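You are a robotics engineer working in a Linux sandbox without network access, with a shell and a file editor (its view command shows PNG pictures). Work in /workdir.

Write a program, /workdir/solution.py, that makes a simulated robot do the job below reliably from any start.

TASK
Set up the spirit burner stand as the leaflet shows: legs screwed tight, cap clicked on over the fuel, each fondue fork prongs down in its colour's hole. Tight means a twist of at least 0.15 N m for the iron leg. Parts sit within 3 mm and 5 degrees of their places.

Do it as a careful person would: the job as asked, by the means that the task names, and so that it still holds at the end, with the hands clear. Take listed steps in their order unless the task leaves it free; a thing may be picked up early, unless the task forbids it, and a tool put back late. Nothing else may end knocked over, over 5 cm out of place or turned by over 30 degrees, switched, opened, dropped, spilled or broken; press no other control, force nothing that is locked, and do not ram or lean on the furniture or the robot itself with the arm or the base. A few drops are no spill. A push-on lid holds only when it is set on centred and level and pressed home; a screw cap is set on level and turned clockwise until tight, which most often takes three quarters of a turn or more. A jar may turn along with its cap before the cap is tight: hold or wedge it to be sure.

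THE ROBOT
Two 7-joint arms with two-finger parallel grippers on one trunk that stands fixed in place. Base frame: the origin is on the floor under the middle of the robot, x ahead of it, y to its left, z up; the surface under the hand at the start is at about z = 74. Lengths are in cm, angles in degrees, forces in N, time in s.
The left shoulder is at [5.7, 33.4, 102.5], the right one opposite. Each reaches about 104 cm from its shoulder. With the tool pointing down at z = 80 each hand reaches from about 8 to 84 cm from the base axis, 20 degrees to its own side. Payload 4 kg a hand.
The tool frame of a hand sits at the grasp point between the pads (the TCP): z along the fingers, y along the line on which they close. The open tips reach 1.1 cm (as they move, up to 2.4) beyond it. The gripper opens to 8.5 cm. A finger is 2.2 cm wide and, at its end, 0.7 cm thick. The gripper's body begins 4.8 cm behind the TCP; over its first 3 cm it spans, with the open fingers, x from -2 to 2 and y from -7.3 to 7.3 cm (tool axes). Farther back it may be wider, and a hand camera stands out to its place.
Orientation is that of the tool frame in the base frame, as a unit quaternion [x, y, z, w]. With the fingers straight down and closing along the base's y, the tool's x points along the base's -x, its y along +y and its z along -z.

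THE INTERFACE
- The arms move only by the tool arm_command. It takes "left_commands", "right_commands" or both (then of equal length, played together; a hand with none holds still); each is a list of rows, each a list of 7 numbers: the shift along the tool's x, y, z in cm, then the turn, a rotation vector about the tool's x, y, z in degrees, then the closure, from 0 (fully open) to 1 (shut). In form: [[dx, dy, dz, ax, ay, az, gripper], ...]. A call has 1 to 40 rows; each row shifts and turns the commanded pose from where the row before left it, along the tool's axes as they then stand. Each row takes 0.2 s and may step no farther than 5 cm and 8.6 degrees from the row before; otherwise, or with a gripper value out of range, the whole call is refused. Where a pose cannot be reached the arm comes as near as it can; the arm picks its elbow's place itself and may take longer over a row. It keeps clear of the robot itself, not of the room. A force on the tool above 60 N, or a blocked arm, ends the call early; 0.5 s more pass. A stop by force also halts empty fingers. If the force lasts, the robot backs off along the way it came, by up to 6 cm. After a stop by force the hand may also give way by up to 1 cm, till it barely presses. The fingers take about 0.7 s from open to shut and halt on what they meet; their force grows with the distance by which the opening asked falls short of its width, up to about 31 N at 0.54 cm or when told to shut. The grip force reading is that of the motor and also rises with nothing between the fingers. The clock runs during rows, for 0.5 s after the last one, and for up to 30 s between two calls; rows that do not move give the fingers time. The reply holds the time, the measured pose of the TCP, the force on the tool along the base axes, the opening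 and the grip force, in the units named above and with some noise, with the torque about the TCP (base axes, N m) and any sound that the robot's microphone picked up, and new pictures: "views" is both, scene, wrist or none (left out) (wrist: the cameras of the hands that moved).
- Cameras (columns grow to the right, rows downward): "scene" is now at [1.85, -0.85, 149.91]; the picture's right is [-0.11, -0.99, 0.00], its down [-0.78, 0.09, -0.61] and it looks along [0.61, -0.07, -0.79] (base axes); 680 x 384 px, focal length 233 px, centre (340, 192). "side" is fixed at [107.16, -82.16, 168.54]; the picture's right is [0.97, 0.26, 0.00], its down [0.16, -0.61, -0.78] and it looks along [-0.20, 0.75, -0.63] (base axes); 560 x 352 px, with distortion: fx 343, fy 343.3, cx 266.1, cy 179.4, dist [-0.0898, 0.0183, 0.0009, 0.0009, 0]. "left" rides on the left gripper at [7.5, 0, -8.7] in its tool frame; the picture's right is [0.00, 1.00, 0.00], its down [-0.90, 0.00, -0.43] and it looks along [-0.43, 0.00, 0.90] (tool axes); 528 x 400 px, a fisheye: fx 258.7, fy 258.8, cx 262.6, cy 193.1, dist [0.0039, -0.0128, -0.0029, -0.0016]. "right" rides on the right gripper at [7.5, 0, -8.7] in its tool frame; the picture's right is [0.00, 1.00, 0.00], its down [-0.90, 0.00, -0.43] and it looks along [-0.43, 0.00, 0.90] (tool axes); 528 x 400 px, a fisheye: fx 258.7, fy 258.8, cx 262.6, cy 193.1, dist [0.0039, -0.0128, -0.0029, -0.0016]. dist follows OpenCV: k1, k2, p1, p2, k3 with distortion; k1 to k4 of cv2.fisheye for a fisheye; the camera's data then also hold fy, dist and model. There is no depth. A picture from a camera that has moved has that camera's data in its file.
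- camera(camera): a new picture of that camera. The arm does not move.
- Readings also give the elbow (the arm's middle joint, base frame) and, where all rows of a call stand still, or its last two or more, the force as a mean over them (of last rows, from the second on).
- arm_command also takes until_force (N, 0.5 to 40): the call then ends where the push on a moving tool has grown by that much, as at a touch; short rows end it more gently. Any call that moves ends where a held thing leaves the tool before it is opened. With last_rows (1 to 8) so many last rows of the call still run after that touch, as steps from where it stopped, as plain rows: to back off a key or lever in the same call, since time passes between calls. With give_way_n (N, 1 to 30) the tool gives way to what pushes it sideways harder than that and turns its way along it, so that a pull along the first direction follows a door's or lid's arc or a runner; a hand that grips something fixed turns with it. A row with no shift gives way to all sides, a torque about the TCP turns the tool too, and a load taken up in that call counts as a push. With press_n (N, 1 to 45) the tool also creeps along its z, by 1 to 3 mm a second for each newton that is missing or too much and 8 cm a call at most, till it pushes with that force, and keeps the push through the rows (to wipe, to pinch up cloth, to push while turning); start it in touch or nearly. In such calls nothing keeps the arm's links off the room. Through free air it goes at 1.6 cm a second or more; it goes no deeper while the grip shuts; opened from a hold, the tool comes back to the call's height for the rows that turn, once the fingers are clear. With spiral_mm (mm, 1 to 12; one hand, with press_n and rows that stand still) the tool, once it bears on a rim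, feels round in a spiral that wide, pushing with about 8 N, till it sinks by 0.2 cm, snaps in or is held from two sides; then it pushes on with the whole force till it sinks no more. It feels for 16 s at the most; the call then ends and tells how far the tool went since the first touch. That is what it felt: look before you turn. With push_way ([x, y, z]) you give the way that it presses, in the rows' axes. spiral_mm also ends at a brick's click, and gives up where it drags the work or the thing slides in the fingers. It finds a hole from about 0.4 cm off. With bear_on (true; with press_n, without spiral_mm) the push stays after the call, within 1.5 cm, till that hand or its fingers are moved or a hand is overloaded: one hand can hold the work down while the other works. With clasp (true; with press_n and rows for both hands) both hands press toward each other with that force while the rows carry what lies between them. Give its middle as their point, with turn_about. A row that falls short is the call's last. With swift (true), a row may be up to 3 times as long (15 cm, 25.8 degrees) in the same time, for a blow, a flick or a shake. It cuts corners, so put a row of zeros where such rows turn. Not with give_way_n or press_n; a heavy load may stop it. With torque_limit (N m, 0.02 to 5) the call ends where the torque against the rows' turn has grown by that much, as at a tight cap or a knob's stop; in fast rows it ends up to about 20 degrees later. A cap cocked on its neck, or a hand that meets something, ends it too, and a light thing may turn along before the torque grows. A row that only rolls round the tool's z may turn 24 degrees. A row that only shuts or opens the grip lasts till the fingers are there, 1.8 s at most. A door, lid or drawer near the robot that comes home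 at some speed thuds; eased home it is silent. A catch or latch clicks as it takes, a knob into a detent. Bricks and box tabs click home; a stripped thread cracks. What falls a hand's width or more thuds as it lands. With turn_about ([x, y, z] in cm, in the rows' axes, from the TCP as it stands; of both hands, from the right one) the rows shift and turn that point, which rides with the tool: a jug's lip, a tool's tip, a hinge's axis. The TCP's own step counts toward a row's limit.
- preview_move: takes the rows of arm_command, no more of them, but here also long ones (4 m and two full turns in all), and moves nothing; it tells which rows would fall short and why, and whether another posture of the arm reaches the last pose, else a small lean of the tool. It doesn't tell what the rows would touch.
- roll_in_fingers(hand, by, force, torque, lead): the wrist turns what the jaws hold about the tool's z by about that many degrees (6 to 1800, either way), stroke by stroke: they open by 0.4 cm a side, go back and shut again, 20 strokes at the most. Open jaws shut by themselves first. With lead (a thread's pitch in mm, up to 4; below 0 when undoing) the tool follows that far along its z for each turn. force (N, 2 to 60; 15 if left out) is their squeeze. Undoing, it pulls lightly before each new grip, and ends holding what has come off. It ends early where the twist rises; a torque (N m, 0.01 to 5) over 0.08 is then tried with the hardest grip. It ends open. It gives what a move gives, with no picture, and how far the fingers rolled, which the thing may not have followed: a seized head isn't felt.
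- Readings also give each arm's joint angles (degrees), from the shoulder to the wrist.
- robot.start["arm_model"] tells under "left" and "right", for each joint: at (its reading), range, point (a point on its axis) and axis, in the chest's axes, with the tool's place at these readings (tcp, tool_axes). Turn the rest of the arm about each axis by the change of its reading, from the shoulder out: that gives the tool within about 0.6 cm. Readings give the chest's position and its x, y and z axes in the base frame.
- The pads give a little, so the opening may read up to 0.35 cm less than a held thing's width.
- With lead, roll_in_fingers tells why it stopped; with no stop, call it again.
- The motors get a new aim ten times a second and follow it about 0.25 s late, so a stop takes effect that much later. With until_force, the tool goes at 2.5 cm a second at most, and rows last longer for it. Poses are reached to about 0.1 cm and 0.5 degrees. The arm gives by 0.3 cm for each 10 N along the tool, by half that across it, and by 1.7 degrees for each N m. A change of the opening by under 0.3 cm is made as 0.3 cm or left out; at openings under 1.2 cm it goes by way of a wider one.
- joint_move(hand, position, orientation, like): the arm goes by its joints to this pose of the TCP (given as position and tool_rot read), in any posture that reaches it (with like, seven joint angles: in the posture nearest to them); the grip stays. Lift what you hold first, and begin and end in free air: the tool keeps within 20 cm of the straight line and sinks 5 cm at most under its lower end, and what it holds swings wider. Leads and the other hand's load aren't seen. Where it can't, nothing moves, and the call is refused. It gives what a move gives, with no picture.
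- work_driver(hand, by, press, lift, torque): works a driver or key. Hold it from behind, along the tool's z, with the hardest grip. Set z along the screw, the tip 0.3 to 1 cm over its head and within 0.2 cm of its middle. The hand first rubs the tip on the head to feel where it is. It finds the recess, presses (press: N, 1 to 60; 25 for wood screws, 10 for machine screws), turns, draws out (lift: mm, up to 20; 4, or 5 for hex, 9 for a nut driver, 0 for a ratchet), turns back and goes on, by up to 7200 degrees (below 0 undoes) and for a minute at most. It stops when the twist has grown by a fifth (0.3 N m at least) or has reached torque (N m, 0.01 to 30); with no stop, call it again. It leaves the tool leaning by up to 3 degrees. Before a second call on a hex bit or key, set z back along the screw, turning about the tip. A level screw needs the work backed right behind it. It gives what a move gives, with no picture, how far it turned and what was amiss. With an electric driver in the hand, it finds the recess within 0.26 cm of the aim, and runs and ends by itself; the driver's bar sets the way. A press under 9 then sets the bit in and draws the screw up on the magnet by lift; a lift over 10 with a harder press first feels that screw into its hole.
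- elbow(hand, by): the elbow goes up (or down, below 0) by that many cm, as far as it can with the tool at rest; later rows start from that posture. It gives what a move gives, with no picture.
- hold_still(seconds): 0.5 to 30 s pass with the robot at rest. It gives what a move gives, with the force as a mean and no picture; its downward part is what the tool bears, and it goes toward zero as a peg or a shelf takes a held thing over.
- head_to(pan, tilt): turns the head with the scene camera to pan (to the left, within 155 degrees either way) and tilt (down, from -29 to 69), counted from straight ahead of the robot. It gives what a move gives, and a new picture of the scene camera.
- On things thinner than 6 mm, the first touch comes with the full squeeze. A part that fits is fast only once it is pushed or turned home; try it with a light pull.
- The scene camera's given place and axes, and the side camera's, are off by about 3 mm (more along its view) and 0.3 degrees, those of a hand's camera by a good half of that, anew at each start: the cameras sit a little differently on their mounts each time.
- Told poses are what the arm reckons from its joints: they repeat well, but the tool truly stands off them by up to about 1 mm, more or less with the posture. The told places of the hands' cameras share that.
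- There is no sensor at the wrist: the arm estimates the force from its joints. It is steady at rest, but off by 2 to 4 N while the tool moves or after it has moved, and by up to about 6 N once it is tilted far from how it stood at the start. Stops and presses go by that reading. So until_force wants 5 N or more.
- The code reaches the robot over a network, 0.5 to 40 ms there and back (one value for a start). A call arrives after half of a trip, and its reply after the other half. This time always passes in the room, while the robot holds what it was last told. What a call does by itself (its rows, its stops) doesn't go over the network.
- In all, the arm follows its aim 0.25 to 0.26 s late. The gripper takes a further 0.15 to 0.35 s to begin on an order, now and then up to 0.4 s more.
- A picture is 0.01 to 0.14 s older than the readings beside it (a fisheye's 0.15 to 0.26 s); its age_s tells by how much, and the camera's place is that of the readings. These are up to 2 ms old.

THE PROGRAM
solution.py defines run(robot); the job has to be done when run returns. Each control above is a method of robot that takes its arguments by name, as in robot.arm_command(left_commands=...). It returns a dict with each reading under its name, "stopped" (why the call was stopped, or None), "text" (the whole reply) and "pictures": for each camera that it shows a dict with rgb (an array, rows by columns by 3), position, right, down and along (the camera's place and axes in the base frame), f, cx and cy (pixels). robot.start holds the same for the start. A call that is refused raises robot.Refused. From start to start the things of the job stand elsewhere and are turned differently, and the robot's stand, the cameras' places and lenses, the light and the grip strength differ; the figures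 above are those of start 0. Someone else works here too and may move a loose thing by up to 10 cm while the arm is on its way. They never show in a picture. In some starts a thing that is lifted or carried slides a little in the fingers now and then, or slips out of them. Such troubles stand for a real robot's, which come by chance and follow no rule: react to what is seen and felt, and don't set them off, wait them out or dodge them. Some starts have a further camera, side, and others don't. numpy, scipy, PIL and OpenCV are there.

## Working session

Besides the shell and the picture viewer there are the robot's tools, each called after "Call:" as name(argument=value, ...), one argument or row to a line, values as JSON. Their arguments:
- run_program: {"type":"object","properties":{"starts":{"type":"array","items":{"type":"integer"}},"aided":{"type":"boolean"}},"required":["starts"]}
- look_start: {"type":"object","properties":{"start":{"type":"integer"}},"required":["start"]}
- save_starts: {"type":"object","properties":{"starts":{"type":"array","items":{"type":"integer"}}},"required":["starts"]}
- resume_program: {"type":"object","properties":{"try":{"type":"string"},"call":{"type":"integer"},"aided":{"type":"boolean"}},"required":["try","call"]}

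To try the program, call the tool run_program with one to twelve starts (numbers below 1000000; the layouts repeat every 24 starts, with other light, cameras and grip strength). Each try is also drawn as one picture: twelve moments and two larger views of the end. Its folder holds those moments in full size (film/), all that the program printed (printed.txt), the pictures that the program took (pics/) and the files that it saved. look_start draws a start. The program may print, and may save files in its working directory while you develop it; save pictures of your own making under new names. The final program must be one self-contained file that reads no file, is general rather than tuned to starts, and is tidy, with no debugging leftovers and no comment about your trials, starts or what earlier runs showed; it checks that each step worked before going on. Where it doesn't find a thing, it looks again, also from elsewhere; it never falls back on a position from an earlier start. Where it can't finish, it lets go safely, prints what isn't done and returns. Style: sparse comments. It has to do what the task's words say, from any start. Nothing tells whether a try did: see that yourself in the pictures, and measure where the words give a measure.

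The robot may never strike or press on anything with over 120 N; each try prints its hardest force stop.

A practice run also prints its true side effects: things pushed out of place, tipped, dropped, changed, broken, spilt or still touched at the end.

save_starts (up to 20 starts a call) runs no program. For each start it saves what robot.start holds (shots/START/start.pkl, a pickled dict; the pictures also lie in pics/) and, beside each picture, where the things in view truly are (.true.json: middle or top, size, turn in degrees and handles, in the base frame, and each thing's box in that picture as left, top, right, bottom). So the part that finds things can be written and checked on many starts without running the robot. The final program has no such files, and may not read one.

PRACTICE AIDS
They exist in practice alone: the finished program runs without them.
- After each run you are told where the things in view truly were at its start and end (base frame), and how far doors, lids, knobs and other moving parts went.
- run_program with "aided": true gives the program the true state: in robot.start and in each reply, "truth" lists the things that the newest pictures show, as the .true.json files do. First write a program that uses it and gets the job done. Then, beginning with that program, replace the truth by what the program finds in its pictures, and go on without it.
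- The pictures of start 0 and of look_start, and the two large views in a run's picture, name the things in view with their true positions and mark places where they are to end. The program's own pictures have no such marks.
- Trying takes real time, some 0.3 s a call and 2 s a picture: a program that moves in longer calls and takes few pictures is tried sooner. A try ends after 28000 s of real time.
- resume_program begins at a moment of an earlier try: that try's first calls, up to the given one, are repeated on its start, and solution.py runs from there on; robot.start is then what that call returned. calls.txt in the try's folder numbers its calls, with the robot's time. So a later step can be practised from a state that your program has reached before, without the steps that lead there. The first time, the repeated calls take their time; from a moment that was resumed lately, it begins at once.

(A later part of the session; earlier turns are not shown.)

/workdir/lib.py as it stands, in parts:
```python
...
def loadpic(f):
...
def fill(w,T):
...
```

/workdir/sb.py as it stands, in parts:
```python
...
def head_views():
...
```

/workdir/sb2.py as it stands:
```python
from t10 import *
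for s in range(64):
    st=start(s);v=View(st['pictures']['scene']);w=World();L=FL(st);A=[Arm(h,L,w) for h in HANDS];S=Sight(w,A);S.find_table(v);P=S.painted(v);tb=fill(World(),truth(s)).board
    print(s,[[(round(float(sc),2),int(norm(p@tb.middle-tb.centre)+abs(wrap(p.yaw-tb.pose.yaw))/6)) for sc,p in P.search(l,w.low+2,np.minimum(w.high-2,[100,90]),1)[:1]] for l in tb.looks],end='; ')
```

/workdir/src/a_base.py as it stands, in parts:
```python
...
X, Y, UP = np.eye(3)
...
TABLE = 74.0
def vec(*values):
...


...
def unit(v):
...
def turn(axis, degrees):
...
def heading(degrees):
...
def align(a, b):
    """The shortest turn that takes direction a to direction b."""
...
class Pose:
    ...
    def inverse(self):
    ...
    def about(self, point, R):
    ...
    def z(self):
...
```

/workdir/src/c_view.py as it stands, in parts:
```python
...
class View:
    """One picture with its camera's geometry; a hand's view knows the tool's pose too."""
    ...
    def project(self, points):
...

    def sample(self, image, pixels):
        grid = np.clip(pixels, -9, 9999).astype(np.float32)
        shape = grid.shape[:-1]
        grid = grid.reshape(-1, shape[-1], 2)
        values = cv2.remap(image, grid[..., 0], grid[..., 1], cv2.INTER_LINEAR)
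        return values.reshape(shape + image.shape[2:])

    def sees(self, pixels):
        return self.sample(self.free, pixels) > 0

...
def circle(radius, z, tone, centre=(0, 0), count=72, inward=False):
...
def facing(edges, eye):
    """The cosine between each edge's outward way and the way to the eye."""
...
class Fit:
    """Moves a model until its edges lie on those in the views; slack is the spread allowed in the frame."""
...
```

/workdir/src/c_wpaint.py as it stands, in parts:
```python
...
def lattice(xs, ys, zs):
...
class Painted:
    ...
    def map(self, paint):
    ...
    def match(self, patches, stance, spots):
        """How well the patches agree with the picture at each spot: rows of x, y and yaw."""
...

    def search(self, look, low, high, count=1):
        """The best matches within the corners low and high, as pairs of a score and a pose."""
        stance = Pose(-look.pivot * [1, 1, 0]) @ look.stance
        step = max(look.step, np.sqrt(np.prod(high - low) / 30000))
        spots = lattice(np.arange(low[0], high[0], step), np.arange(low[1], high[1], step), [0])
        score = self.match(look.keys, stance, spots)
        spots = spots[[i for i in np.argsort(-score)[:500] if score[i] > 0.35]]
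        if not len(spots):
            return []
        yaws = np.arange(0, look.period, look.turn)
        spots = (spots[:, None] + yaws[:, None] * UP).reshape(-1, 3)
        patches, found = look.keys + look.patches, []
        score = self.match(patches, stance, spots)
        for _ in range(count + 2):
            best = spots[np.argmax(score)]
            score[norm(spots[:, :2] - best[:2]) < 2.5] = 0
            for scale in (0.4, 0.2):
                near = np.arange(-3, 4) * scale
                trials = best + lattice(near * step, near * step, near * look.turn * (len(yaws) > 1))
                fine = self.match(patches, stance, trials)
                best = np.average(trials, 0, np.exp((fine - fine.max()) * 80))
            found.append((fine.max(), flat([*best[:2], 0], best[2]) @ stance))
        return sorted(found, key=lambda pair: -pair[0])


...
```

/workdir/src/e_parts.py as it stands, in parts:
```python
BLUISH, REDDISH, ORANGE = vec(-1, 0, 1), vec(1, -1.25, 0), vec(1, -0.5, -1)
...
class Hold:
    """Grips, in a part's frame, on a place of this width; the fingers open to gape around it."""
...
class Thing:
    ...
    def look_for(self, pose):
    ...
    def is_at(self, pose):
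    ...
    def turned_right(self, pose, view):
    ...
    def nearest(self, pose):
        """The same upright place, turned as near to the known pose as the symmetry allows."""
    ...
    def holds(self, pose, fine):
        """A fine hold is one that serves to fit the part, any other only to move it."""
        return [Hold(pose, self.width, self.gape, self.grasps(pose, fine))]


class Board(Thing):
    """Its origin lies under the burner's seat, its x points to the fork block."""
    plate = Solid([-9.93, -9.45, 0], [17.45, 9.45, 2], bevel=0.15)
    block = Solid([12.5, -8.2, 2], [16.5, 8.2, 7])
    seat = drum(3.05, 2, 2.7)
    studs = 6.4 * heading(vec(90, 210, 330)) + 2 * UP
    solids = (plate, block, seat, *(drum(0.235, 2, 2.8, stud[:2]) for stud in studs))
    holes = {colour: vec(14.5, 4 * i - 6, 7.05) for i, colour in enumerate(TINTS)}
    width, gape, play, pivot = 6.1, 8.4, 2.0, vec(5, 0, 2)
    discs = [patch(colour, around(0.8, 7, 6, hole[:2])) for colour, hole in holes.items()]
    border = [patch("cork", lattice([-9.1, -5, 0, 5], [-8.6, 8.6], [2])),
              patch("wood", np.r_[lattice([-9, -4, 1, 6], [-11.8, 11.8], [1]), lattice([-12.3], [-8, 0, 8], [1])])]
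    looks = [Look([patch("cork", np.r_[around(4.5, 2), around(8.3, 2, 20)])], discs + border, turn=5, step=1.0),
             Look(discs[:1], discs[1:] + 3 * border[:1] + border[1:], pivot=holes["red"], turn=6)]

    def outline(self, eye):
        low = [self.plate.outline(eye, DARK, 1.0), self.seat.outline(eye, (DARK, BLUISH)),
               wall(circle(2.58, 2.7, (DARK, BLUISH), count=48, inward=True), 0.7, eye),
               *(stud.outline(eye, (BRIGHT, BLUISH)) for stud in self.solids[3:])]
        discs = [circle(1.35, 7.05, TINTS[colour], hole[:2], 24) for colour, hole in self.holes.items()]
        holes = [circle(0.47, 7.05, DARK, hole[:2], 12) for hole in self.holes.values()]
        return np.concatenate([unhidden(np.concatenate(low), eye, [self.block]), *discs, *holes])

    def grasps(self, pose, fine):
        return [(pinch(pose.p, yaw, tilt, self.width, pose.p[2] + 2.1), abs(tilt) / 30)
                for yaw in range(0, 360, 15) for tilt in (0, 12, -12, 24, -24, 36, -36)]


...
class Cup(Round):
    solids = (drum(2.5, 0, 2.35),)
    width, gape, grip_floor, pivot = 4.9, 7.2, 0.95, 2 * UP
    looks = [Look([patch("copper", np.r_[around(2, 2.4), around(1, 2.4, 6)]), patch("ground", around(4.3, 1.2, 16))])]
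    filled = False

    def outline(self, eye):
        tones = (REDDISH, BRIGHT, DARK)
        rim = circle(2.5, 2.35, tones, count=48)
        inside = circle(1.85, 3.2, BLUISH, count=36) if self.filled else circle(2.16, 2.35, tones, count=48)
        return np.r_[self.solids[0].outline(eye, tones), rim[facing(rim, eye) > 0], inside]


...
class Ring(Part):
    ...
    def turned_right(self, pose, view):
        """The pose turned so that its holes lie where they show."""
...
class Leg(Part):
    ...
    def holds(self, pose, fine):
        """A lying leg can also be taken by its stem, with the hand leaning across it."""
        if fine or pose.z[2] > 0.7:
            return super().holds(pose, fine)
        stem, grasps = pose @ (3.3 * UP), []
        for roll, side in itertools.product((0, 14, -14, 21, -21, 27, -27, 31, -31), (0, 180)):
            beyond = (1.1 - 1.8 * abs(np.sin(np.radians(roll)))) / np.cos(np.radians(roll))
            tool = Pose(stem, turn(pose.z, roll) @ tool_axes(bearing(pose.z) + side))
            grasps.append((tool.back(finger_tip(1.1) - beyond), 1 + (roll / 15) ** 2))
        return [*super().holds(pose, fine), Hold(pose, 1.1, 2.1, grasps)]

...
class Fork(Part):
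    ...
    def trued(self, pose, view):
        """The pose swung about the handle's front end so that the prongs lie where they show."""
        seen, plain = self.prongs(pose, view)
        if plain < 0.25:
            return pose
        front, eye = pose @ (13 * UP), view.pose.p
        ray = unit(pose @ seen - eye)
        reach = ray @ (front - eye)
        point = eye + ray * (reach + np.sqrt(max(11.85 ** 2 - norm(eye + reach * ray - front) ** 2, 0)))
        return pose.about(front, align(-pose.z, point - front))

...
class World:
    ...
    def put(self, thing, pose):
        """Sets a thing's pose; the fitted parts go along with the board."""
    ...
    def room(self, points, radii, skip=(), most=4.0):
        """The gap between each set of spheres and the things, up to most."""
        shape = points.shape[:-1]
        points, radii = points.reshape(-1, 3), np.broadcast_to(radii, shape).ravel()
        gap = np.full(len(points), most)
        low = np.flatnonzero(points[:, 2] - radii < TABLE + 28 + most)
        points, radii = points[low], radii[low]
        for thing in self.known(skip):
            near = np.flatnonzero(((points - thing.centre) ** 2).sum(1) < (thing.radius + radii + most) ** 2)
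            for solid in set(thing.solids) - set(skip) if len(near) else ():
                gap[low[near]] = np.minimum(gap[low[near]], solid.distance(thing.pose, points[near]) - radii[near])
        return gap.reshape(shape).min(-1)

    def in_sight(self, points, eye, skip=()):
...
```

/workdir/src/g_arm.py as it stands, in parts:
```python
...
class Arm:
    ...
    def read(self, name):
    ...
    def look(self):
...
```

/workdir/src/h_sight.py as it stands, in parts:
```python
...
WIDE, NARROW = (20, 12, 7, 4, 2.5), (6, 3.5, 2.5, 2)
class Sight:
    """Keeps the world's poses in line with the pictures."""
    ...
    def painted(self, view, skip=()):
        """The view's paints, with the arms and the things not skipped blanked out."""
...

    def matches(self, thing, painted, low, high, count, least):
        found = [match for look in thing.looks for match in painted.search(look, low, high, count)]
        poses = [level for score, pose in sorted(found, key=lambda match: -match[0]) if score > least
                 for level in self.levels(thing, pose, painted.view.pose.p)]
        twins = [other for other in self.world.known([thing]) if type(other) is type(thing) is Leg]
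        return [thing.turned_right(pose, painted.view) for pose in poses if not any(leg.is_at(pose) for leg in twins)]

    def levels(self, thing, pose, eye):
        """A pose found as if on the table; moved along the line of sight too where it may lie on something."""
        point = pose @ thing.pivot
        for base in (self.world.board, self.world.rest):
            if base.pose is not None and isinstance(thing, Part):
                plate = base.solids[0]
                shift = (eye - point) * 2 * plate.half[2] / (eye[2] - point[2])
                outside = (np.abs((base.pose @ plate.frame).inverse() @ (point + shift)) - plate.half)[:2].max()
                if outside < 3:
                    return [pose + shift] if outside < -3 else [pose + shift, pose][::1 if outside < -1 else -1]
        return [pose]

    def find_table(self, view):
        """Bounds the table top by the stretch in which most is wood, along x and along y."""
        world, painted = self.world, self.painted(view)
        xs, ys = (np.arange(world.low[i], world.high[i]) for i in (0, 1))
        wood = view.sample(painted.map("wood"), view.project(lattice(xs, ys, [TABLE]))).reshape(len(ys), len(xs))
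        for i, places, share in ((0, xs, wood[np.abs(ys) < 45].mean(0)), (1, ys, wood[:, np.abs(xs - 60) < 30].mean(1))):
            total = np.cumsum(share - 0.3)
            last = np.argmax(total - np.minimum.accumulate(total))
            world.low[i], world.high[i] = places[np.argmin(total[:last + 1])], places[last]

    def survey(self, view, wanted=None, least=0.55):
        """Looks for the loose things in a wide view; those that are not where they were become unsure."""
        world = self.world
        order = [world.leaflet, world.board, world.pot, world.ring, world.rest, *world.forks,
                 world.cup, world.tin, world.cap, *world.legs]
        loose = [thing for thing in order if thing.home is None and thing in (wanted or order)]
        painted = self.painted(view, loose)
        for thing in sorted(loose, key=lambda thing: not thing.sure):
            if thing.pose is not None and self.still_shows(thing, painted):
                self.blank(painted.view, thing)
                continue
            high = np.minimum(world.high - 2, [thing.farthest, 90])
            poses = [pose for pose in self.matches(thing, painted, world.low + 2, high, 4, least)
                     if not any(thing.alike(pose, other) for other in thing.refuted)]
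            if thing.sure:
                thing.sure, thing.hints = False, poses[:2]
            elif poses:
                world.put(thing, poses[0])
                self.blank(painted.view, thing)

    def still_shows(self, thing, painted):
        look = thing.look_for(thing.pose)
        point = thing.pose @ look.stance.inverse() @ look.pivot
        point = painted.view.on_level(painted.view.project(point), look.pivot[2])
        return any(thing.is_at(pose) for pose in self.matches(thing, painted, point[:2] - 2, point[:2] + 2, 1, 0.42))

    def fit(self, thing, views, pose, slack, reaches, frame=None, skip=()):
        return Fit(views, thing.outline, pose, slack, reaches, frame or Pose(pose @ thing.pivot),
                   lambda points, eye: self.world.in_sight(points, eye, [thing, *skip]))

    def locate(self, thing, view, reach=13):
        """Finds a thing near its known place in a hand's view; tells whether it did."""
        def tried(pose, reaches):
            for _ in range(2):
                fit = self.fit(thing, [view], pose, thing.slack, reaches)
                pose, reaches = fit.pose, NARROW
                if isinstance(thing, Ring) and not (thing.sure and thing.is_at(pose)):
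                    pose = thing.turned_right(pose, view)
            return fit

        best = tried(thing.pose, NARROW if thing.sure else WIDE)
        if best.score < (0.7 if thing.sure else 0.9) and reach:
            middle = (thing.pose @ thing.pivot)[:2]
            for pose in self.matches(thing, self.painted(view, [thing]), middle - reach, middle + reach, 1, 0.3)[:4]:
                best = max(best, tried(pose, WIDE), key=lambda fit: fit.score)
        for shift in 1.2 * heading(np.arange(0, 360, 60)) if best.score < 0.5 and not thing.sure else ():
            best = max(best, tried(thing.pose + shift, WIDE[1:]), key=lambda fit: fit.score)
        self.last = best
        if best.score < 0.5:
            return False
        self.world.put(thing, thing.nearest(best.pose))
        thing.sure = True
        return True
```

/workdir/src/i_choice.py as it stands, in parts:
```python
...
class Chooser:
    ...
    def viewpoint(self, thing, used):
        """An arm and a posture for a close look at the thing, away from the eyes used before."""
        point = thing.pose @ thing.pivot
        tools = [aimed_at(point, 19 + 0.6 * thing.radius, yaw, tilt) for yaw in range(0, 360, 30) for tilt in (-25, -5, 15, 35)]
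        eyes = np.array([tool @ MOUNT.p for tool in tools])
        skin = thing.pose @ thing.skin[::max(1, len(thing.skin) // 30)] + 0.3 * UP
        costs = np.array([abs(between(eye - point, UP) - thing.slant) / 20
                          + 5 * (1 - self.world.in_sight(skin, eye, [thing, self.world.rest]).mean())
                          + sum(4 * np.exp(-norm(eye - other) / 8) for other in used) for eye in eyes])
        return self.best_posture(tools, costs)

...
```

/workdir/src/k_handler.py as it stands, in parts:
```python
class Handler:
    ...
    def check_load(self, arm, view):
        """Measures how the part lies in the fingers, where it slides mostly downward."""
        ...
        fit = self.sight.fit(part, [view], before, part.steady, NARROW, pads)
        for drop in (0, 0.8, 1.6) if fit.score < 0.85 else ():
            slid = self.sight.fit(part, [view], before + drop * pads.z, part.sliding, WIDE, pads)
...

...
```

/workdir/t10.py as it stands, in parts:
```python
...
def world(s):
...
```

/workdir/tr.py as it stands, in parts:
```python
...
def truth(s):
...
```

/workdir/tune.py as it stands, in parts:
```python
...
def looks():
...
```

```bash
cd /workdir && python - <<'E'
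def sub(p,a,b,n=1):
    s=open(p).read();assert s.count(a)>=1,(p,a);assert n!=1 or s.count(a)==1,(p,a,s.count(a));open(p,'w').write(s.replace(a,b))
def between(p,a,b,new):
    s=open(p).read();i=s.index(a);j=s.index(b,i);open(p,'w').write(s[:i]+new+s[j:])
import pickle
open('ed.py','w').write('''def sub(p,a,b,n=1):
    p='/workdir/src/'+p;s=open(p).read();assert s.count(a)>=1,(p,a);assert n!=1 or s.count(a)==1,(p,a,s.count(a));open(p,'w').write(s.replace(a,b))
def span(p,a,b,new):
    p='/workdir/src/'+p;s=open(p).read();assert s.count(a)==1,(p,a,s.count(a));i=s.index(a);j=s.index(b,i) if b else len(s);open(p,'w').write(s[:i]+new+s[j:])
''')
from ed import sub,span
span('c_view.py','    def sample(self','    def sees(','''    def sample(self, image, pixels):
        grid = np.clip(pixels, -9, 9999).astype(np.float32)
        shape, count = grid.shape[:-1], grid.size // 2
        grid = np.resize(grid, (count // 256 + 1, 256, 2))
        values = cv2.remap(image, grid, None, cv2.INTER_LINEAR).reshape(-1, *image.shape[2:])
        return values[:count].reshape(shape + image.shape[2:])

''')
sub('c_wpaint.py','''    def search(self, look''','''    def near(self, look, pose):
        """The best match within 2 cm of a pose."""
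        point = (pose @ look.stance.inverse() @ look.pivot) * [1, 1, 0]
        steps = np.linspace(-2, 2, 11)
        return self.match(look.keys + look.patches, pose + -point, point + lattice(steps, steps, [-8, -4, 0, 4, 8])).max()

    def search(self, look''')
span('h_sight.py','    def matches(','    def find_table','''    def matches(self, thing, painted, low, high, count, least):
        view, found = painted.view, [match for look in thing.looks for match in painted.search(look, low, high, count)]
        poses = [level for score, pose in sorted(found, key=lambda match: -match[0]) if score > least
                 for level in self.levels(thing, thing.turned_right(pose, view), view.pose.p)]
        twins = [other for other in self.world.known([thing]) if type(other) is type(thing) is Leg]
        return [pose for pose in poses if not any(leg.is_at(pose) for leg in twins)]

    def levels(self, thing, pose, eye):
        """A pose found as if on the table, raised along the line of sight where it may lie on something."""
        sight = eye - pose @ thing.pivot
        for base in (self.world.board, self.world.rest):
            if base.pose is not None and isinstance(thing, Part):
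                plate = base.solids[0]
                raised = pose + sight * 2 * plate.half[2] / sight[2]
                overlap = [(plate.half - np.abs((base.pose @ plate.frame).inverse() @ level @ thing.skin))[:, :2].min(1).max()
                           for level in (pose, raised)]
                if max(overlap) > 0:
                    return [raised] if min(overlap) > 2 else [pose, raised]
        return [pose]

''')
sub('h_sight.py','self.still_shows(thing, painted):','painted.near(thing.look_for(thing.pose), thing.pose) > 0.42:')
span('h_sight.py','    def still_shows',None,'''    def fit(self, thing, views, pose, slack, reaches, frame=None, skip=()):
        return Fit(views, thing.outline, pose, slack, reaches, frame or Pose(pose @ thing.pivot),
                   lambda points, eye: self.world.in_sight(points, eye, [thing, *skip]))

    def refined(self, thing, view, pose, slack, reaches):
        fit = self.fit(thing, [view], pose, slack, reaches)
        known = thing.sure and thing.is_at(fit.pose)
        pose = thing.turned_right(fit.pose, view) if isinstance(thing, Ring) and not known else fit.pose
        return self.fit(thing, [view], pose, slack, NARROW)

    def askew(self, thing, view, pose):
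        """Fits of a part that may lie aslant on something beside the pose."""
        if not isinstance(thing, Part) or self.world.room((pose @ thing.skin)[None], 0.0, [thing])[0] > 1.5:
            return []
        point, slack = pose @ thing.pivot, thing.slack + [0, 0, 0.7, 6, 6, 0]
        ray = unit(view.pose.p - point) / unit(view.pose.p - point)[2]
        starts = [pose.about(point, turn(heading(way), tilt)) + ray * rise
                  for way, tilt in ((0, 0), *((way, 14) for way in range(0, 360, 60))) for rise in (-1, 0, 1)]
        fits = [self.refined(thing, view, start, slack, WIDE[1:]) for start in starts]
        return [fit for fit in fits if (fit.pose @ thing.skin)[:, 2].min() > TABLE - 0.4]

    def locate(self, thing, view, reach=13):
        """Finds a thing near its known place in a hand's view; tells whether it did."""
        def best_of(fits):
            return max(fits, key=lambda fit: fit.score * min(1, fit.count / 40))

        best = self.refined(thing, view, thing.pose, thing.slack, NARROW if thing.sure else WIDE)
        starts = [thing.pose]
        if best.score < (0.7 if thing.sure else 0.9) and reach:
            middle = (thing.pose @ thing.pivot)[:2]
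            starts = self.matches(thing, self.painted(view, [thing]), middle - reach, middle + reach, 1, 0.3)[:4] or starts
            best = best_of([best, *(self.refined(thing, view, pose, thing.slack, WIDE) for pose in starts)])
        if best.score < 0.5 and not thing.sure:
            best = best_of([best, *(self.refined(thing, view, thing.pose + shift, thing.slack, WIDE[1:])
                                    for shift in 1.2 * heading(np.arange(0, 360, 60)))])
        if best.score < 0.7 and reach:
            aslant = best_of([best, *self.askew(thing, view, best.pose if best.score > 0.5 else starts[0])])
            best = aslant if aslant.score > max(best.score + 0.15, 0.65) else best
        self.last = best
        if best.score < 0.5:
            return False
        self.world.put(thing, thing.nearest(best.pose))
        thing.sure = True
        return True
''')
sub('e_parts.py','''        for thing in self.known(skip):
            for solid in thing.solids:
                seen &=''','''        for thing in self.known([self.rest, *skip]):
            for solid in thing.solids:
                seen &=''')
sub('i_choice.py','[thing, self.world.rest]).mean())','[thing]).mean())')
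sub('e_parts.py','''    filled = False
''','')
sub('e_parts.py','''        inside = circle(1.85, 3.2, BLUISH, count=36) if self.filled else circle(2.16, 2.35, tones, count=48)
        return np.r_[self.solids[0].outline(eye, tones), rim[facing(rim, eye) > 0], inside]''','''        return np.r_[self.solids[0].outline(eye, tones), rim[facing(rim, eye) > 0], circle(2.16, 2.35, tones, count=48)]''')
sub('e_parts.py','''        return [Hold(pose, self.width, self.gape, self.grasps(pose, fine))]
''','''        pose = self.levelled(pose)
        return [Hold(pose, self.width, self.gape, self.grasps(pose, fine))]

    def levelled(self, pose):
        return pose.about(pose @ self.pivot, align(pose.z, UP if pose.z[2] > 0.7 else pose.z * [1, 1, 0]))
''')
sub('e_parts.py','''        stem, grasps = pose @ (3.3 * UP), []
''','''        pose = self.levelled(pose)
        stem, grasps = pose @ (3.3 * UP), []
''')
sub('e_parts.py','''        if plain < 0.25:
            return pose''','''        if plain < 0.25 or not view.sees(view.project(pose @ [[0, 0, 0], [0, 0, 2.3]])).all():
            return pose''')
sub('k_handler.py','for drop in (0, 0.8, 1.6) if','for drop in (0, 0.8, 1.6, -0.8, -1.6) if')
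E
python sb.py; python sb2.py
```

```text
2 [] 2.1s
3 ['blue fork 2.1'] 1.9s
4 [] 1.9s
5 [] 2.2s
6 [] 2.1s
7 ['board 31.7', 'fork rest 4.9', 'red fork 3.5', 'yellow fork 6.2', 'green fork missing', 'blue fork missing'] 1.7s
8 ['burner cup missing'] 2.0s
9 ['leaflet 4.1'] 2.1s
11 [] 2.1s
12 [] 2.0s
15 [] 1.9s
0 [[(0.95, 0)], [(0.96, 0)]]; 1 [[(0.94, 0)], [(0.95, 0)]]; 2 [[(0.96, 0)], [(0.96, 0)]]; 3 [[(0.86, 0)], [(0.88, 0)]]; 4 [[(0.96, 0)], [(0.96, 0)]]; 5 [[(0.88, 0)], [(0.84, 0)]]; 6 [[(0.94, 0)], [(0.94, 0)]]; 7 [[(0.41, 35)], [(0.51, 30)]]; 8 [[(0.75, 0)], [(0.77, 0)]]; 9 [[(0.97, 0)], [(0.96, 0)]]; 10 [[(0.98, 0)], [(0.98, 0)]]; 11 [[(0.98, 0)], [(0.98, 0)]]; 12 [[(0.98, 1)], [(0.98, 1)]]; 13 [[(0.95, 0)], [(0.93, 0)]]; 14 [[(0.9, 0)], [(0.91, 0)]]; 15 [[(0.96, 0)], [(0.97, 0)]]; 16 [[(0.91, 0)], [(0.94, 0)]]; 17 [[(0.87, 0)], [(0.84, 0)]]; 18 [[(0.9, 0)], [(0.9, 0)]]; 19 [[(0.97, 0)], [(0.97, 0)]]; 20 [[(0.96, 0)], [(0.95, 0)]]; 21 [[(0.97, 0)], [(0.97, 0)]]; 22 [[(0.9, 0)], [(0.9, 0)]]; 23 [[(0.91, 0)], [(0.92, 0)]]; 24 [[(0.85, 0)], [(0.87, 0)]]; 25 [[(0.92, 0)], [(0.91, 0)]]; 26 [[(0.97, 0)], [(0.97, 0)]]; 27 [[(0.97, 0)], [(0.98, 0)]]; 28 [[(0.99, 0)], [(0.99, 0)]]; 29 [[(0.76, 0)], [(0.78, 0)]]; 30 [[(0.64, 1)], [(0.64, 1)]]; 31 [[(0.95, 1)], [(0.95, 1)]]; 32 [[(0.94, 0)], [(0.95, 0)]]; 33 [[(0.97, 0)], [(0.97, 0)]]; 34 [[(0.98, 0)], [(0.98, 0)]]; 35 [[(0.75, 0)], [(0.77, 0)]]; 36 [[(0.96, 0)], [(0.93, 0)]]; 37 [[(0.98, 0)], [(0.98, 0)]]; 38 [[(0.94, 0)], [(0.95, 0)]]; 39 [[(0.95, 0)], [(0.95, 0)]]; 40 [[(0.94, 0)], [(0.95, 0)]]; 41 [[(0.79, 0)], [(0.77, 0)]]; 42 [[(0.97, 1)], [(0.97, 1)]]; 43 [[(0.95, 1)], [(0.96, 1)]]; 44 [[(0.89, 0)], [(0.9, 0)]]; 45 [[(0.8, 0)], [(0.87, 1)]]; 46 [[(0.96, 0)], [(0.97, 0)]]; 47 [[(0.91, 0)], [(0.93, 0)]]; 48 [[(0.58, 0)],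 [(0.6, 0)]]; 49 [[(0.96, 0)], [(0.96, 0)]]; 50 [[(0.96, 0)], [(0.96, 0)]]; 51 [[(0.94, 0)], [(0.95, 0)]]; 52 [[(0.96, 1)], [(0.96, 1)]]; 53 [[(0.95, 0)], [(0.95, 0)]]; 54 [[(0.92, 0)], [(0.92, 0)]]; 55 [[(0.72, 0)], [(0.74, 0)]]; 56 [[(0.96, 0)], [(0.96, 0)]]; 57 [[(0.93, 0)], [(0.94, 0)]]; 58 [[(0.93, 0)], [(0.94, 0)]]; 59 [[(0.88, 0)], [(0.9, 0)]]; 60 [[(0.97, 0)], [(0.95, 0)]]; 61 [[(0.94, 0)], [(0.94, 0)]]; 62 [[(0.63, 0)], [(0.65, 0)]]; 63 [[(0.92, 0)], [(0.95, 0)]]; 
```

```bash
cd /workdir && python - <<'E'
from sb import *
H=head_views()
v=View(loadpic(H[7]));w=World();S=Sight(w);S.find_table(v);print(w.low,w.high);P=S.painted(v);tb=fill(World(),truth(7)).board;print(tb.pose.p,tb.pose.yaw)
for l in tb.looks: print(P.near(l,tb.pose))
look=tb.looks[0]
pose=tb.pose+vec(.22,.71,0)
for pa in look.keys+look.patches: print(pa[0],v.sample(P.map(pa[0]),v.project(pose@pa[1])).round(2), np.array([v.sample(sh,v.project(pose@pa[1])) for sh in P.shades[:2]]).round(2) if len(pa[1])==6 else '')
v=View(loadpic(H[8]));w=World();S=Sight(w);S.find_table(v);P=S.painted(v);tw=fill(World(),truth(8));print(tw.cup.pose.p,P.near(tw.cup.looks[0],tw.cup.pose))
for pa in tw.cup.looks[0].keys: print(pa[0],v.sample(P.map(pa[0]),v.project(tw.cup.pose@pa[1])).round(2), np.array([v.sample(sh,v.project(tw.cup.pose@pa[1])) for sh in P.shades]).round(2))
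E
```

```text
[ 19. -77.] [111.  49.]
[78.232 -8.32  74.   ] -12.0
0.4484612302229945
0.47836548922817523
cork [1.   1.   1.   0.98 1.   1.   1.   1.   0.91 0.98 1.   0.97 0.93 1.   1.   1.   1.   0.97 0.85 0.98 0.98 1.   1.   1.   0.97 1.   1.   0.97 0.83 1.   1.   1.  ] 
red [0.16 0.02 0.   0.02 0.02 0.02] [[ 0.38  0.32  0.11  0.11  0.23  0.57]
 [-0.15 -0.18 -0.1  -0.09 -0.1  -0.29]]
yellow [1.   1.   0.39 0.42 0.93 1.  ] [[ 0.01 -0.05 -0.08 -0.04 -0.02  0.01]
 [-0.72 -0.4  -0.26 -0.26 -0.35 -0.52]]
green [1.   0.58 0.11 0.   0.16 1.  ] [[-0.39 -0.25 -0.15 -0.12 -0.18 -0.32]
 [-0.43 -0.29 -0.16 -0.14 -0.17 -0.36]]
blue [0.99 0.33 0.01 0.   0.24 0.75] [[-0.19 -0.13 -0.12 -0.09 -0.11 -0.16]
 [ 0.65  0.33  0.14  0.11  0.21  0.43]]
cork [1.   0.98 0.97 1.   1.   0.97 0.98 0.72] 
wood [1. 1. 1. 1. 1. 1. 1. 1. 1. 1. 1.] 
[72.5  7.6 74. ] 0.4896523213510724
copper [0.14 0.02 0.   0.   0.   0.42 0.31 0.29 0.01 0.   0.   0.   0.   0.06 0.34 0.02 0.05 0.  ] [[-0.12  0.   -0.07 -0.21 -0.21  0.02  0.42  1.09  0.18 -0.09 -0.07 -0.13  0.01  0.11  0.62  0.86 -0.03  0.03]
 [ 0.19  0.07  0.1   0.21  0.18 -0.15 -0.89  0.02 -0.03  0.07  0.03  0.12  0.03  0.04 -0.08  0.11  0.02 -0.03]
 [ 0.21 -0.16  0.04  0.39  0.4  -0.47 -1.59 -2.18 -0.45  0.27  0.25  0.33  0.12 -0.31 -2.16 -1.54  0.16  0.16]]
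ground [1.   1.   0.76 1.   1.   1.   1.   1.   0.45 0.86 1.   1.   1.   1.   1.   1.  ] [[ 0.03  0.01  0.04  0.01 -0.01  0.01 -0.01 -0.01 -0.11 -0.04 -0.01 -0.   -0.01 -0.    0.1   0.07]
 [-0.01 -0.   -0.04 -0.03  0.01 -0.04 -0.02  0.02  0.05 -0.06 -0.04  0.    0.02  0.03 -0.1  -0.08]
 [-0.17 -0.1  -0.2  -0.01  0.07 -0.06 -0.06  0.12  0.17 -0.1  -0.11 -0.09 -0.01 -0.02 -0.46 -0.38]]
```

```bash
cd /workdir && python - <<'E'
from ed import *
sub('e_parts.py','discs + border, turn=5','discs[2:] + border, turn=5')
E
python sb.py; python sb2.py | tr ';' '\n' | awk '{print}' | grep -v "0\.[789][0-9]*, [01])\], \[(0.[789]"
```

```text
2 [] 2.1s
3 ['blue fork 2.1'] 1.9s
4 [] 1.9s
5 [] 2.0s
6 [] 1.9s
7 [] 2.0s
8 ['burner cup missing'] 2.0s
9 ['leaflet 4.1'] 1.8s
11 [] 1.9s
12 [] 1.9s
15 [] 1.8s
 7 [[(0.49, 32)], [(0.51, 30)]]
 30 [[(0.85, 1)], [(0.64, 1)]]
 48 [[(0.92, 0)], [(0.6, 0)]]
 62 [[(0.97, 0)], [(0.65, 0)]]
 
```

```bash
cd /workdir && grep -B8 -A3 "no free way" runs/024_start9/log.txt runs/024_start12/log.txt | cut -c6-200
```

```text
024_start9/log.txt-[122s c86]     fit board aim 0.81/241 [-0.16 -0.11 -0.    0.   -0.    0.32] sd [0.01 0.01 0.   0.   0.   0.11]
024_start9/log.txt-[126s c89]     fit burner cup hand 0.94/96 [ 0.    0.   -0.   -0.01 -0.01  0.  ] sd [0.01 0.01 0.02 0.19 0.14 0.2 ]
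024_start9/log.txt-[126s c89]     fit board aim 0.69/412 [ 0.   -0.   -0.    0.   -0.    0.09] sd [0.01 0.01 0.   0.   0.   0.08]
024_start9/log.txt-[133s c95]   LOWERED burner cup 0.07 off [-0.01 -0.  ] F [-0.7  0.3  1.6]
024_start9/log.txt-[137s c99]   locate burner cup True 0.93/113 at [56.19 -2.19 78.  ] by [-0.04  0.07  0.  ] 0.0deg
024_start9/log.txt-[137s c99] DONE burner cup [-0.02  0.08  2.  ] -30.0 lean 0.0
024_start9/log.txt-[145s c104] survey unsure: [] missing: []
024_start9/log.txt-[145s c104] grasp fuel tin right cost 3.8 tilt 0 to [56.19 -2.19 76.4 ]
024_start9/log.txt:[147s c105] !! 147 s: the right arm finds no free way
024_start9/log.txt-[152s c107] survey unsure: [] missing: []
024_start9/log.txt-[152s c107] grasp fuel tin right cost 3.8 tilt 0 to [56.19 -2.19 76.4 ]
024_start9/log.txt-[166s c115]   locate fuel tin True 0.85/72 at [34.19 25.05 76.8 ] by [-0.01 -0.    0.  ] 0.0deg

024_start12/log.txt-[1356s c754] survey unsure: [] missing: []
024_start12/log.txt-[1356s c754] grasp yellow fork left cost 7.7 tilt 15 to [61.5  15.74 74.55]
024_start12/log.txt-[1364s c759]   locate yellow fork True 0.79/151 at [77.4 25.  76.1] by [-0.12 -0.05 -0.  ] 0.6deg
024_start12/log.txt-[1367s c762]   locate yellow fork True 0.88/148 at [77.55 24.99 76.1 ] by [ 0.15 -0.01 -0.  ] 0.2deg
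024_start12/log.txt-[1370s c765]   locate yellow fork True 0.87/144 at [77.52 25.   76.1 ] by [-0.03  0.01 -0.  ] 0.1deg
024_start12/log.txt-[1375s c770]   grasped 1.07
024_start12/log.txt-[1377s c773]     fit yellow fork hand 0.64/76 [-0.   -0.04 -0.02  0.   -0.01 -0.01] sd [0.01 0.02 0.03 0.2  0.15 0.14]
024_start12/log.txt-[1377s c773]     fit yellow fork hand 0.87/77 [-0.11 -0.02 -0.    0.02  0.26 -0.16] sd [0.12 0.02 0.15 0.49 0.77 0.18]
024_start12/log.txt:[1377s c773] !! 1377 s: the left arm finds no free way
024_start12/log.txt-[1398s c781] survey unsure: [('yellow fork', [78.0, 26.0])] missing: []
024_start12/log.txt-[1406s c786]   locate yellow fork True 0.93/136 at [77.57 24.86 76.1 ] by [-0.89 -0.94 -0.  ] 1.7deg
024_start12/log.txt-[1406s c786] grasp yellow fork left cost 7.6 tilt 0 to [61.5  15.74 74.55]
```

```bash
cd /workdir && ls && wc -l src/*.py && cat mk.sh && cat ed.py && cat dev_log.py
```

```text
base.py
cal0.py
dev_data.py
dev_log.py
ed.py
exp1.py
exp_common.py
geo.py
gripS.pkl
lib.py
looks.pkl
lp.py
mk.sh
mont.py
pics
reg.py
routes.pkl
runs
sb.py
sb2.py
shots
solution.py
src
start0
t1.py
t10.py
t11.py
t12.py
t13.py
t14.py
t15.py
t16.py
t17.py
t18.py
t19.py
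t2.py
t3.py
t4.py
t5.py
t6.py
t7.py
t8.py
t9.py
tr.py
tune.py
v
vw.py
   110 src/a_base.py
    65 src/b_arm.py
   204 src/c_view.py
   105 src/c_wpaint.py
   108 src/d_solid.py
   413 src/e_parts.py
   220 src/f_plan.py
   157 src/g_arm.py
   134 src/h_sight.py
   212 src/i_choice.py
    73 src/j_finder.py
   123 src/k_handler.py
   206 src/l_job.py
     4 src/z_run.py
  2134 total
#!/bin/bash
# mk.sh [steps] [run call done]: with run, the world is rebuilt as logged before that call
cd /workdir; cat src/[a-y]_*.py > solution.py; echo -e "\n\nSTEPS = ${1:-12}" >> solution.py
if [ -n "$2" ]; then python - $2 $3 $4 >> solution.py <<'PY'
from vw import *
r=[r for r in records(sys.argv[1]) if r['n']<=int(sys.argv[2])][-1]
m=json.loads(json.dumps(start(0)['arm_model'],default=lambda a:np.asarray(a).tolist()))
print('RESUME =',dict(world={k:(v[0].tolist(),v[1].tolist()) for k,v in r['world'].items()},done=int(sys.argv[3]),model=m))
PY
else echo "RESUME = None" >> solution.py; fi
cat dev_log.py >> solution.py; python -c "import ast;ast.parse(open('solution.py').read())"
def sub(p,a,b,n=1):
    p='/workdir/src/'+p;s=open(p).read();assert s.count(a)>=1,(p,a);assert n!=1 or s.count(a)==1,(p,a,s.count(a));open(p,'w').write(s.replace(a,b))
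def span(p,a,b,new):
    p='/workdir/src/'+p;s=open(p).read();assert s.count(a)==1,(p,a,s.count(a));i=s.index(a);j=s.index(b,i) if b else len(s);open(p,'w').write(s[:i]+new+s[j:])


import pickle, time, traceback
np.set_printoptions(precision=2, suppress=True, linewidth=200)
LOG = open("log.txt", "w", buffering=1)
STATE = {}
def log(*a):
    print(f"[{STATE['link'].readings['clock']:.0f}s c{STATE.get('n', 0)}]", *a, file=LOG)
def wrap_method(cls, name, after=None, before=None):
    old = getattr(cls, name)
    def new(self, *a, **k):
        if before: before(self, *a, **k)
        r = old(self, *a, **k)
        if after: after(self, r, *a, **k)
        return r
    setattr(cls, name, new)
def _call(self, r, control, **k):
    STATE["n"] = STATE.get("n", 0) + 1
    if control == "camera": STATE["pic"] = STATE["n"]
    if r.get("heard"): log("  heard", r["heard"], control)
    if r["stopped"] and "until_force" not in k: log("  stopped", control, r["stopped"])
    if "spiral_mm" in k: log("  spiral", [l for l in r["text"].split("\n") if "touch" in l or "sank" in l or "stopped" in l])
    if control == "camera" and "truth" in r: STATE["truth"] = r["truth"]
    if r["stopped"] and "left the tool" in r["stopped"]: STATE["watch"] = [a.load.part.name for a in STATE["job"].arms if a.load]
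    if STATE.get("watch") and k.get("camera") == "scene" and "truth" in r:
        log("  LANDED", [(t["name"], t["centre"], t["tilt"]) for t in r["truth"] if STATE["watch"][0].split()[0 if "fork" in STATE["watch"][0] or "leg" in STATE["watch"][0] else -1] in t["name"]]); STATE["watch"] = None
    if control == "roll_in_fingers":
        log("  roll", r[k["hand"] + "_position"], [l for l in r["text"].split("\n") if not l.startswith(("left", "right", "chest", "head p", "clock", "truth"))][:6])
wrap_method(Link, "call", _call)
_swing = Arm.swing
def swing(self, q):
    try: return _swing(self, q)
    except Failed as e:
        log("  SWING", e, self.joints, q, self.pose.p, self.planner.pose(q).p); raise
Arm.swing = swing
def _fit(self, f, thing, views, pose, slack, reaches, frame=None, skip=()):
    if frame is not None or skip:
        log("    fit", thing.name, "hand" if frame is not None else "aim", f"{f.score:.2f}/{f.count}", f.shift, "sd", f.spread)
        keep(thing, views[-1], f, "fit")
wrap_method(Sight, "fit", _fit)
KEEP = open("views.pkl", "wb")
def keep(thing, v, f, kind):
    pickle.dump(dict(n=STATE["pic"], name=thing.name, kind=kind, cam=(v.pose.p, v.pose.R), tool=(v.tool.p, v.tool.R), pose=(f.pose.p, f.pose.R),
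                     edges=f.edges[:, :3].astype(np.float32), found=getattr(f, "found", None), score=f.score, truth=STATE.get("truth"), free=cv2.imencode(".png", v.free)[1],
                     png=cv2.imencode(".png", v.rgb.astype(np.uint8))[1] if STATE.get("kept") != STATE["pic"] else None,
                     lens=(v.focal, v.centre, v.lens), world={t.name: (t.pose.p, t.pose.R) for t in STATE["job"].world.known()}), KEEP)
    STATE["kept"] = STATE["pic"]; KEEP.flush()
def _loc0(self, thing, view, reach=13): STATE["was"] = thing.pose
def _loc(self, ok, thing, view, reach=13):
    f = self.last
    log("  locate", thing.name, ok, f"{f.score:.2f}/{f.count}", "at", f.pose @ thing.pivot, "by", f.pose @ thing.pivot - STATE["was"] @ thing.pivot, f"{norm(STATE['was'].twist_to(f.pose)):.1f}deg")
    keep(thing, view, f, "locate")
wrap_method(Sight, "locate", _loc, _loc0)
wrap_method(Sight, "survey", lambda s, r, v, *a, **k: log("survey unsure:", [(t.name, (t.pose @ t.pivot)[:2].round().tolist()) for t in s.world.things if not t.sure and t.pose is not None and t.outline], "missing:", [t.name for t in s.world.things if t.pose is None]))
wrap_method(Handler, "grasp", lambda s, r, part, plan: log("  grasped", plan.arm.opening), lambda s, part, plan: log("grasp", part.name, plan.arm.hand, f"cost {plan.cost:.1f} tilt {between((part.pose @ plan.grip).z, -UP):.0f}", "to", plan.goal.p))
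wrap_method(Handler, "lower", lambda s, r, arm, pose, entry: log(f"  LOWERED {arm.load.part.name} {r:.2f}", "off", (arm.load.part.pose.p - pose.p)[:2], "F", arm.read("force")))
wrap_method(Job, "fit", lambda s, r, step: log("DONE", step.part.name, step.part.home.p, f"{step.part.home.yaw:.1f} lean {between(step.part.home.z, UP):.1f}"))
def _print(*a):
    log("!!", *a); _p(*a)
_p, print_ = print, _print
def run(robot):
    if RESUME: robot.start.setdefault("arm_model", RESUME["model"])
    job = STATE["job"] = Job(robot); STATE["link"] = job.link
    job.steps = job.steps[:STEPS]
    globals()["print"] = lambda *a, **k: _p(*a, **k) if k else _print(*a)
    t = time.process_time()
    if RESUME:
        for th in job.world.things:
            if th.name in RESUME["world"]: th.pose, th.sure = Pose(*map(np.array, RESUME["world"][th.name])), True
        done = RESUME["done"]
        for st in job.steps[:done]: st.part.home = job.world.board.pose.inverse() @ st.part.pose
        job.world.cup.filled = done > 1; job.steps = job.steps[done:]
        STATE["n"] = 0; job.link.readings["arm_model"] = RESUME["model"]
    try: job.run()
    except Exception: print(traceback.format_exc()[-1200:])
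    _p(f"end {job.link.readings['clock']:.0f} s, cpu {time.process_time() - t:.0f} s, calls {STATE['n']}")
```

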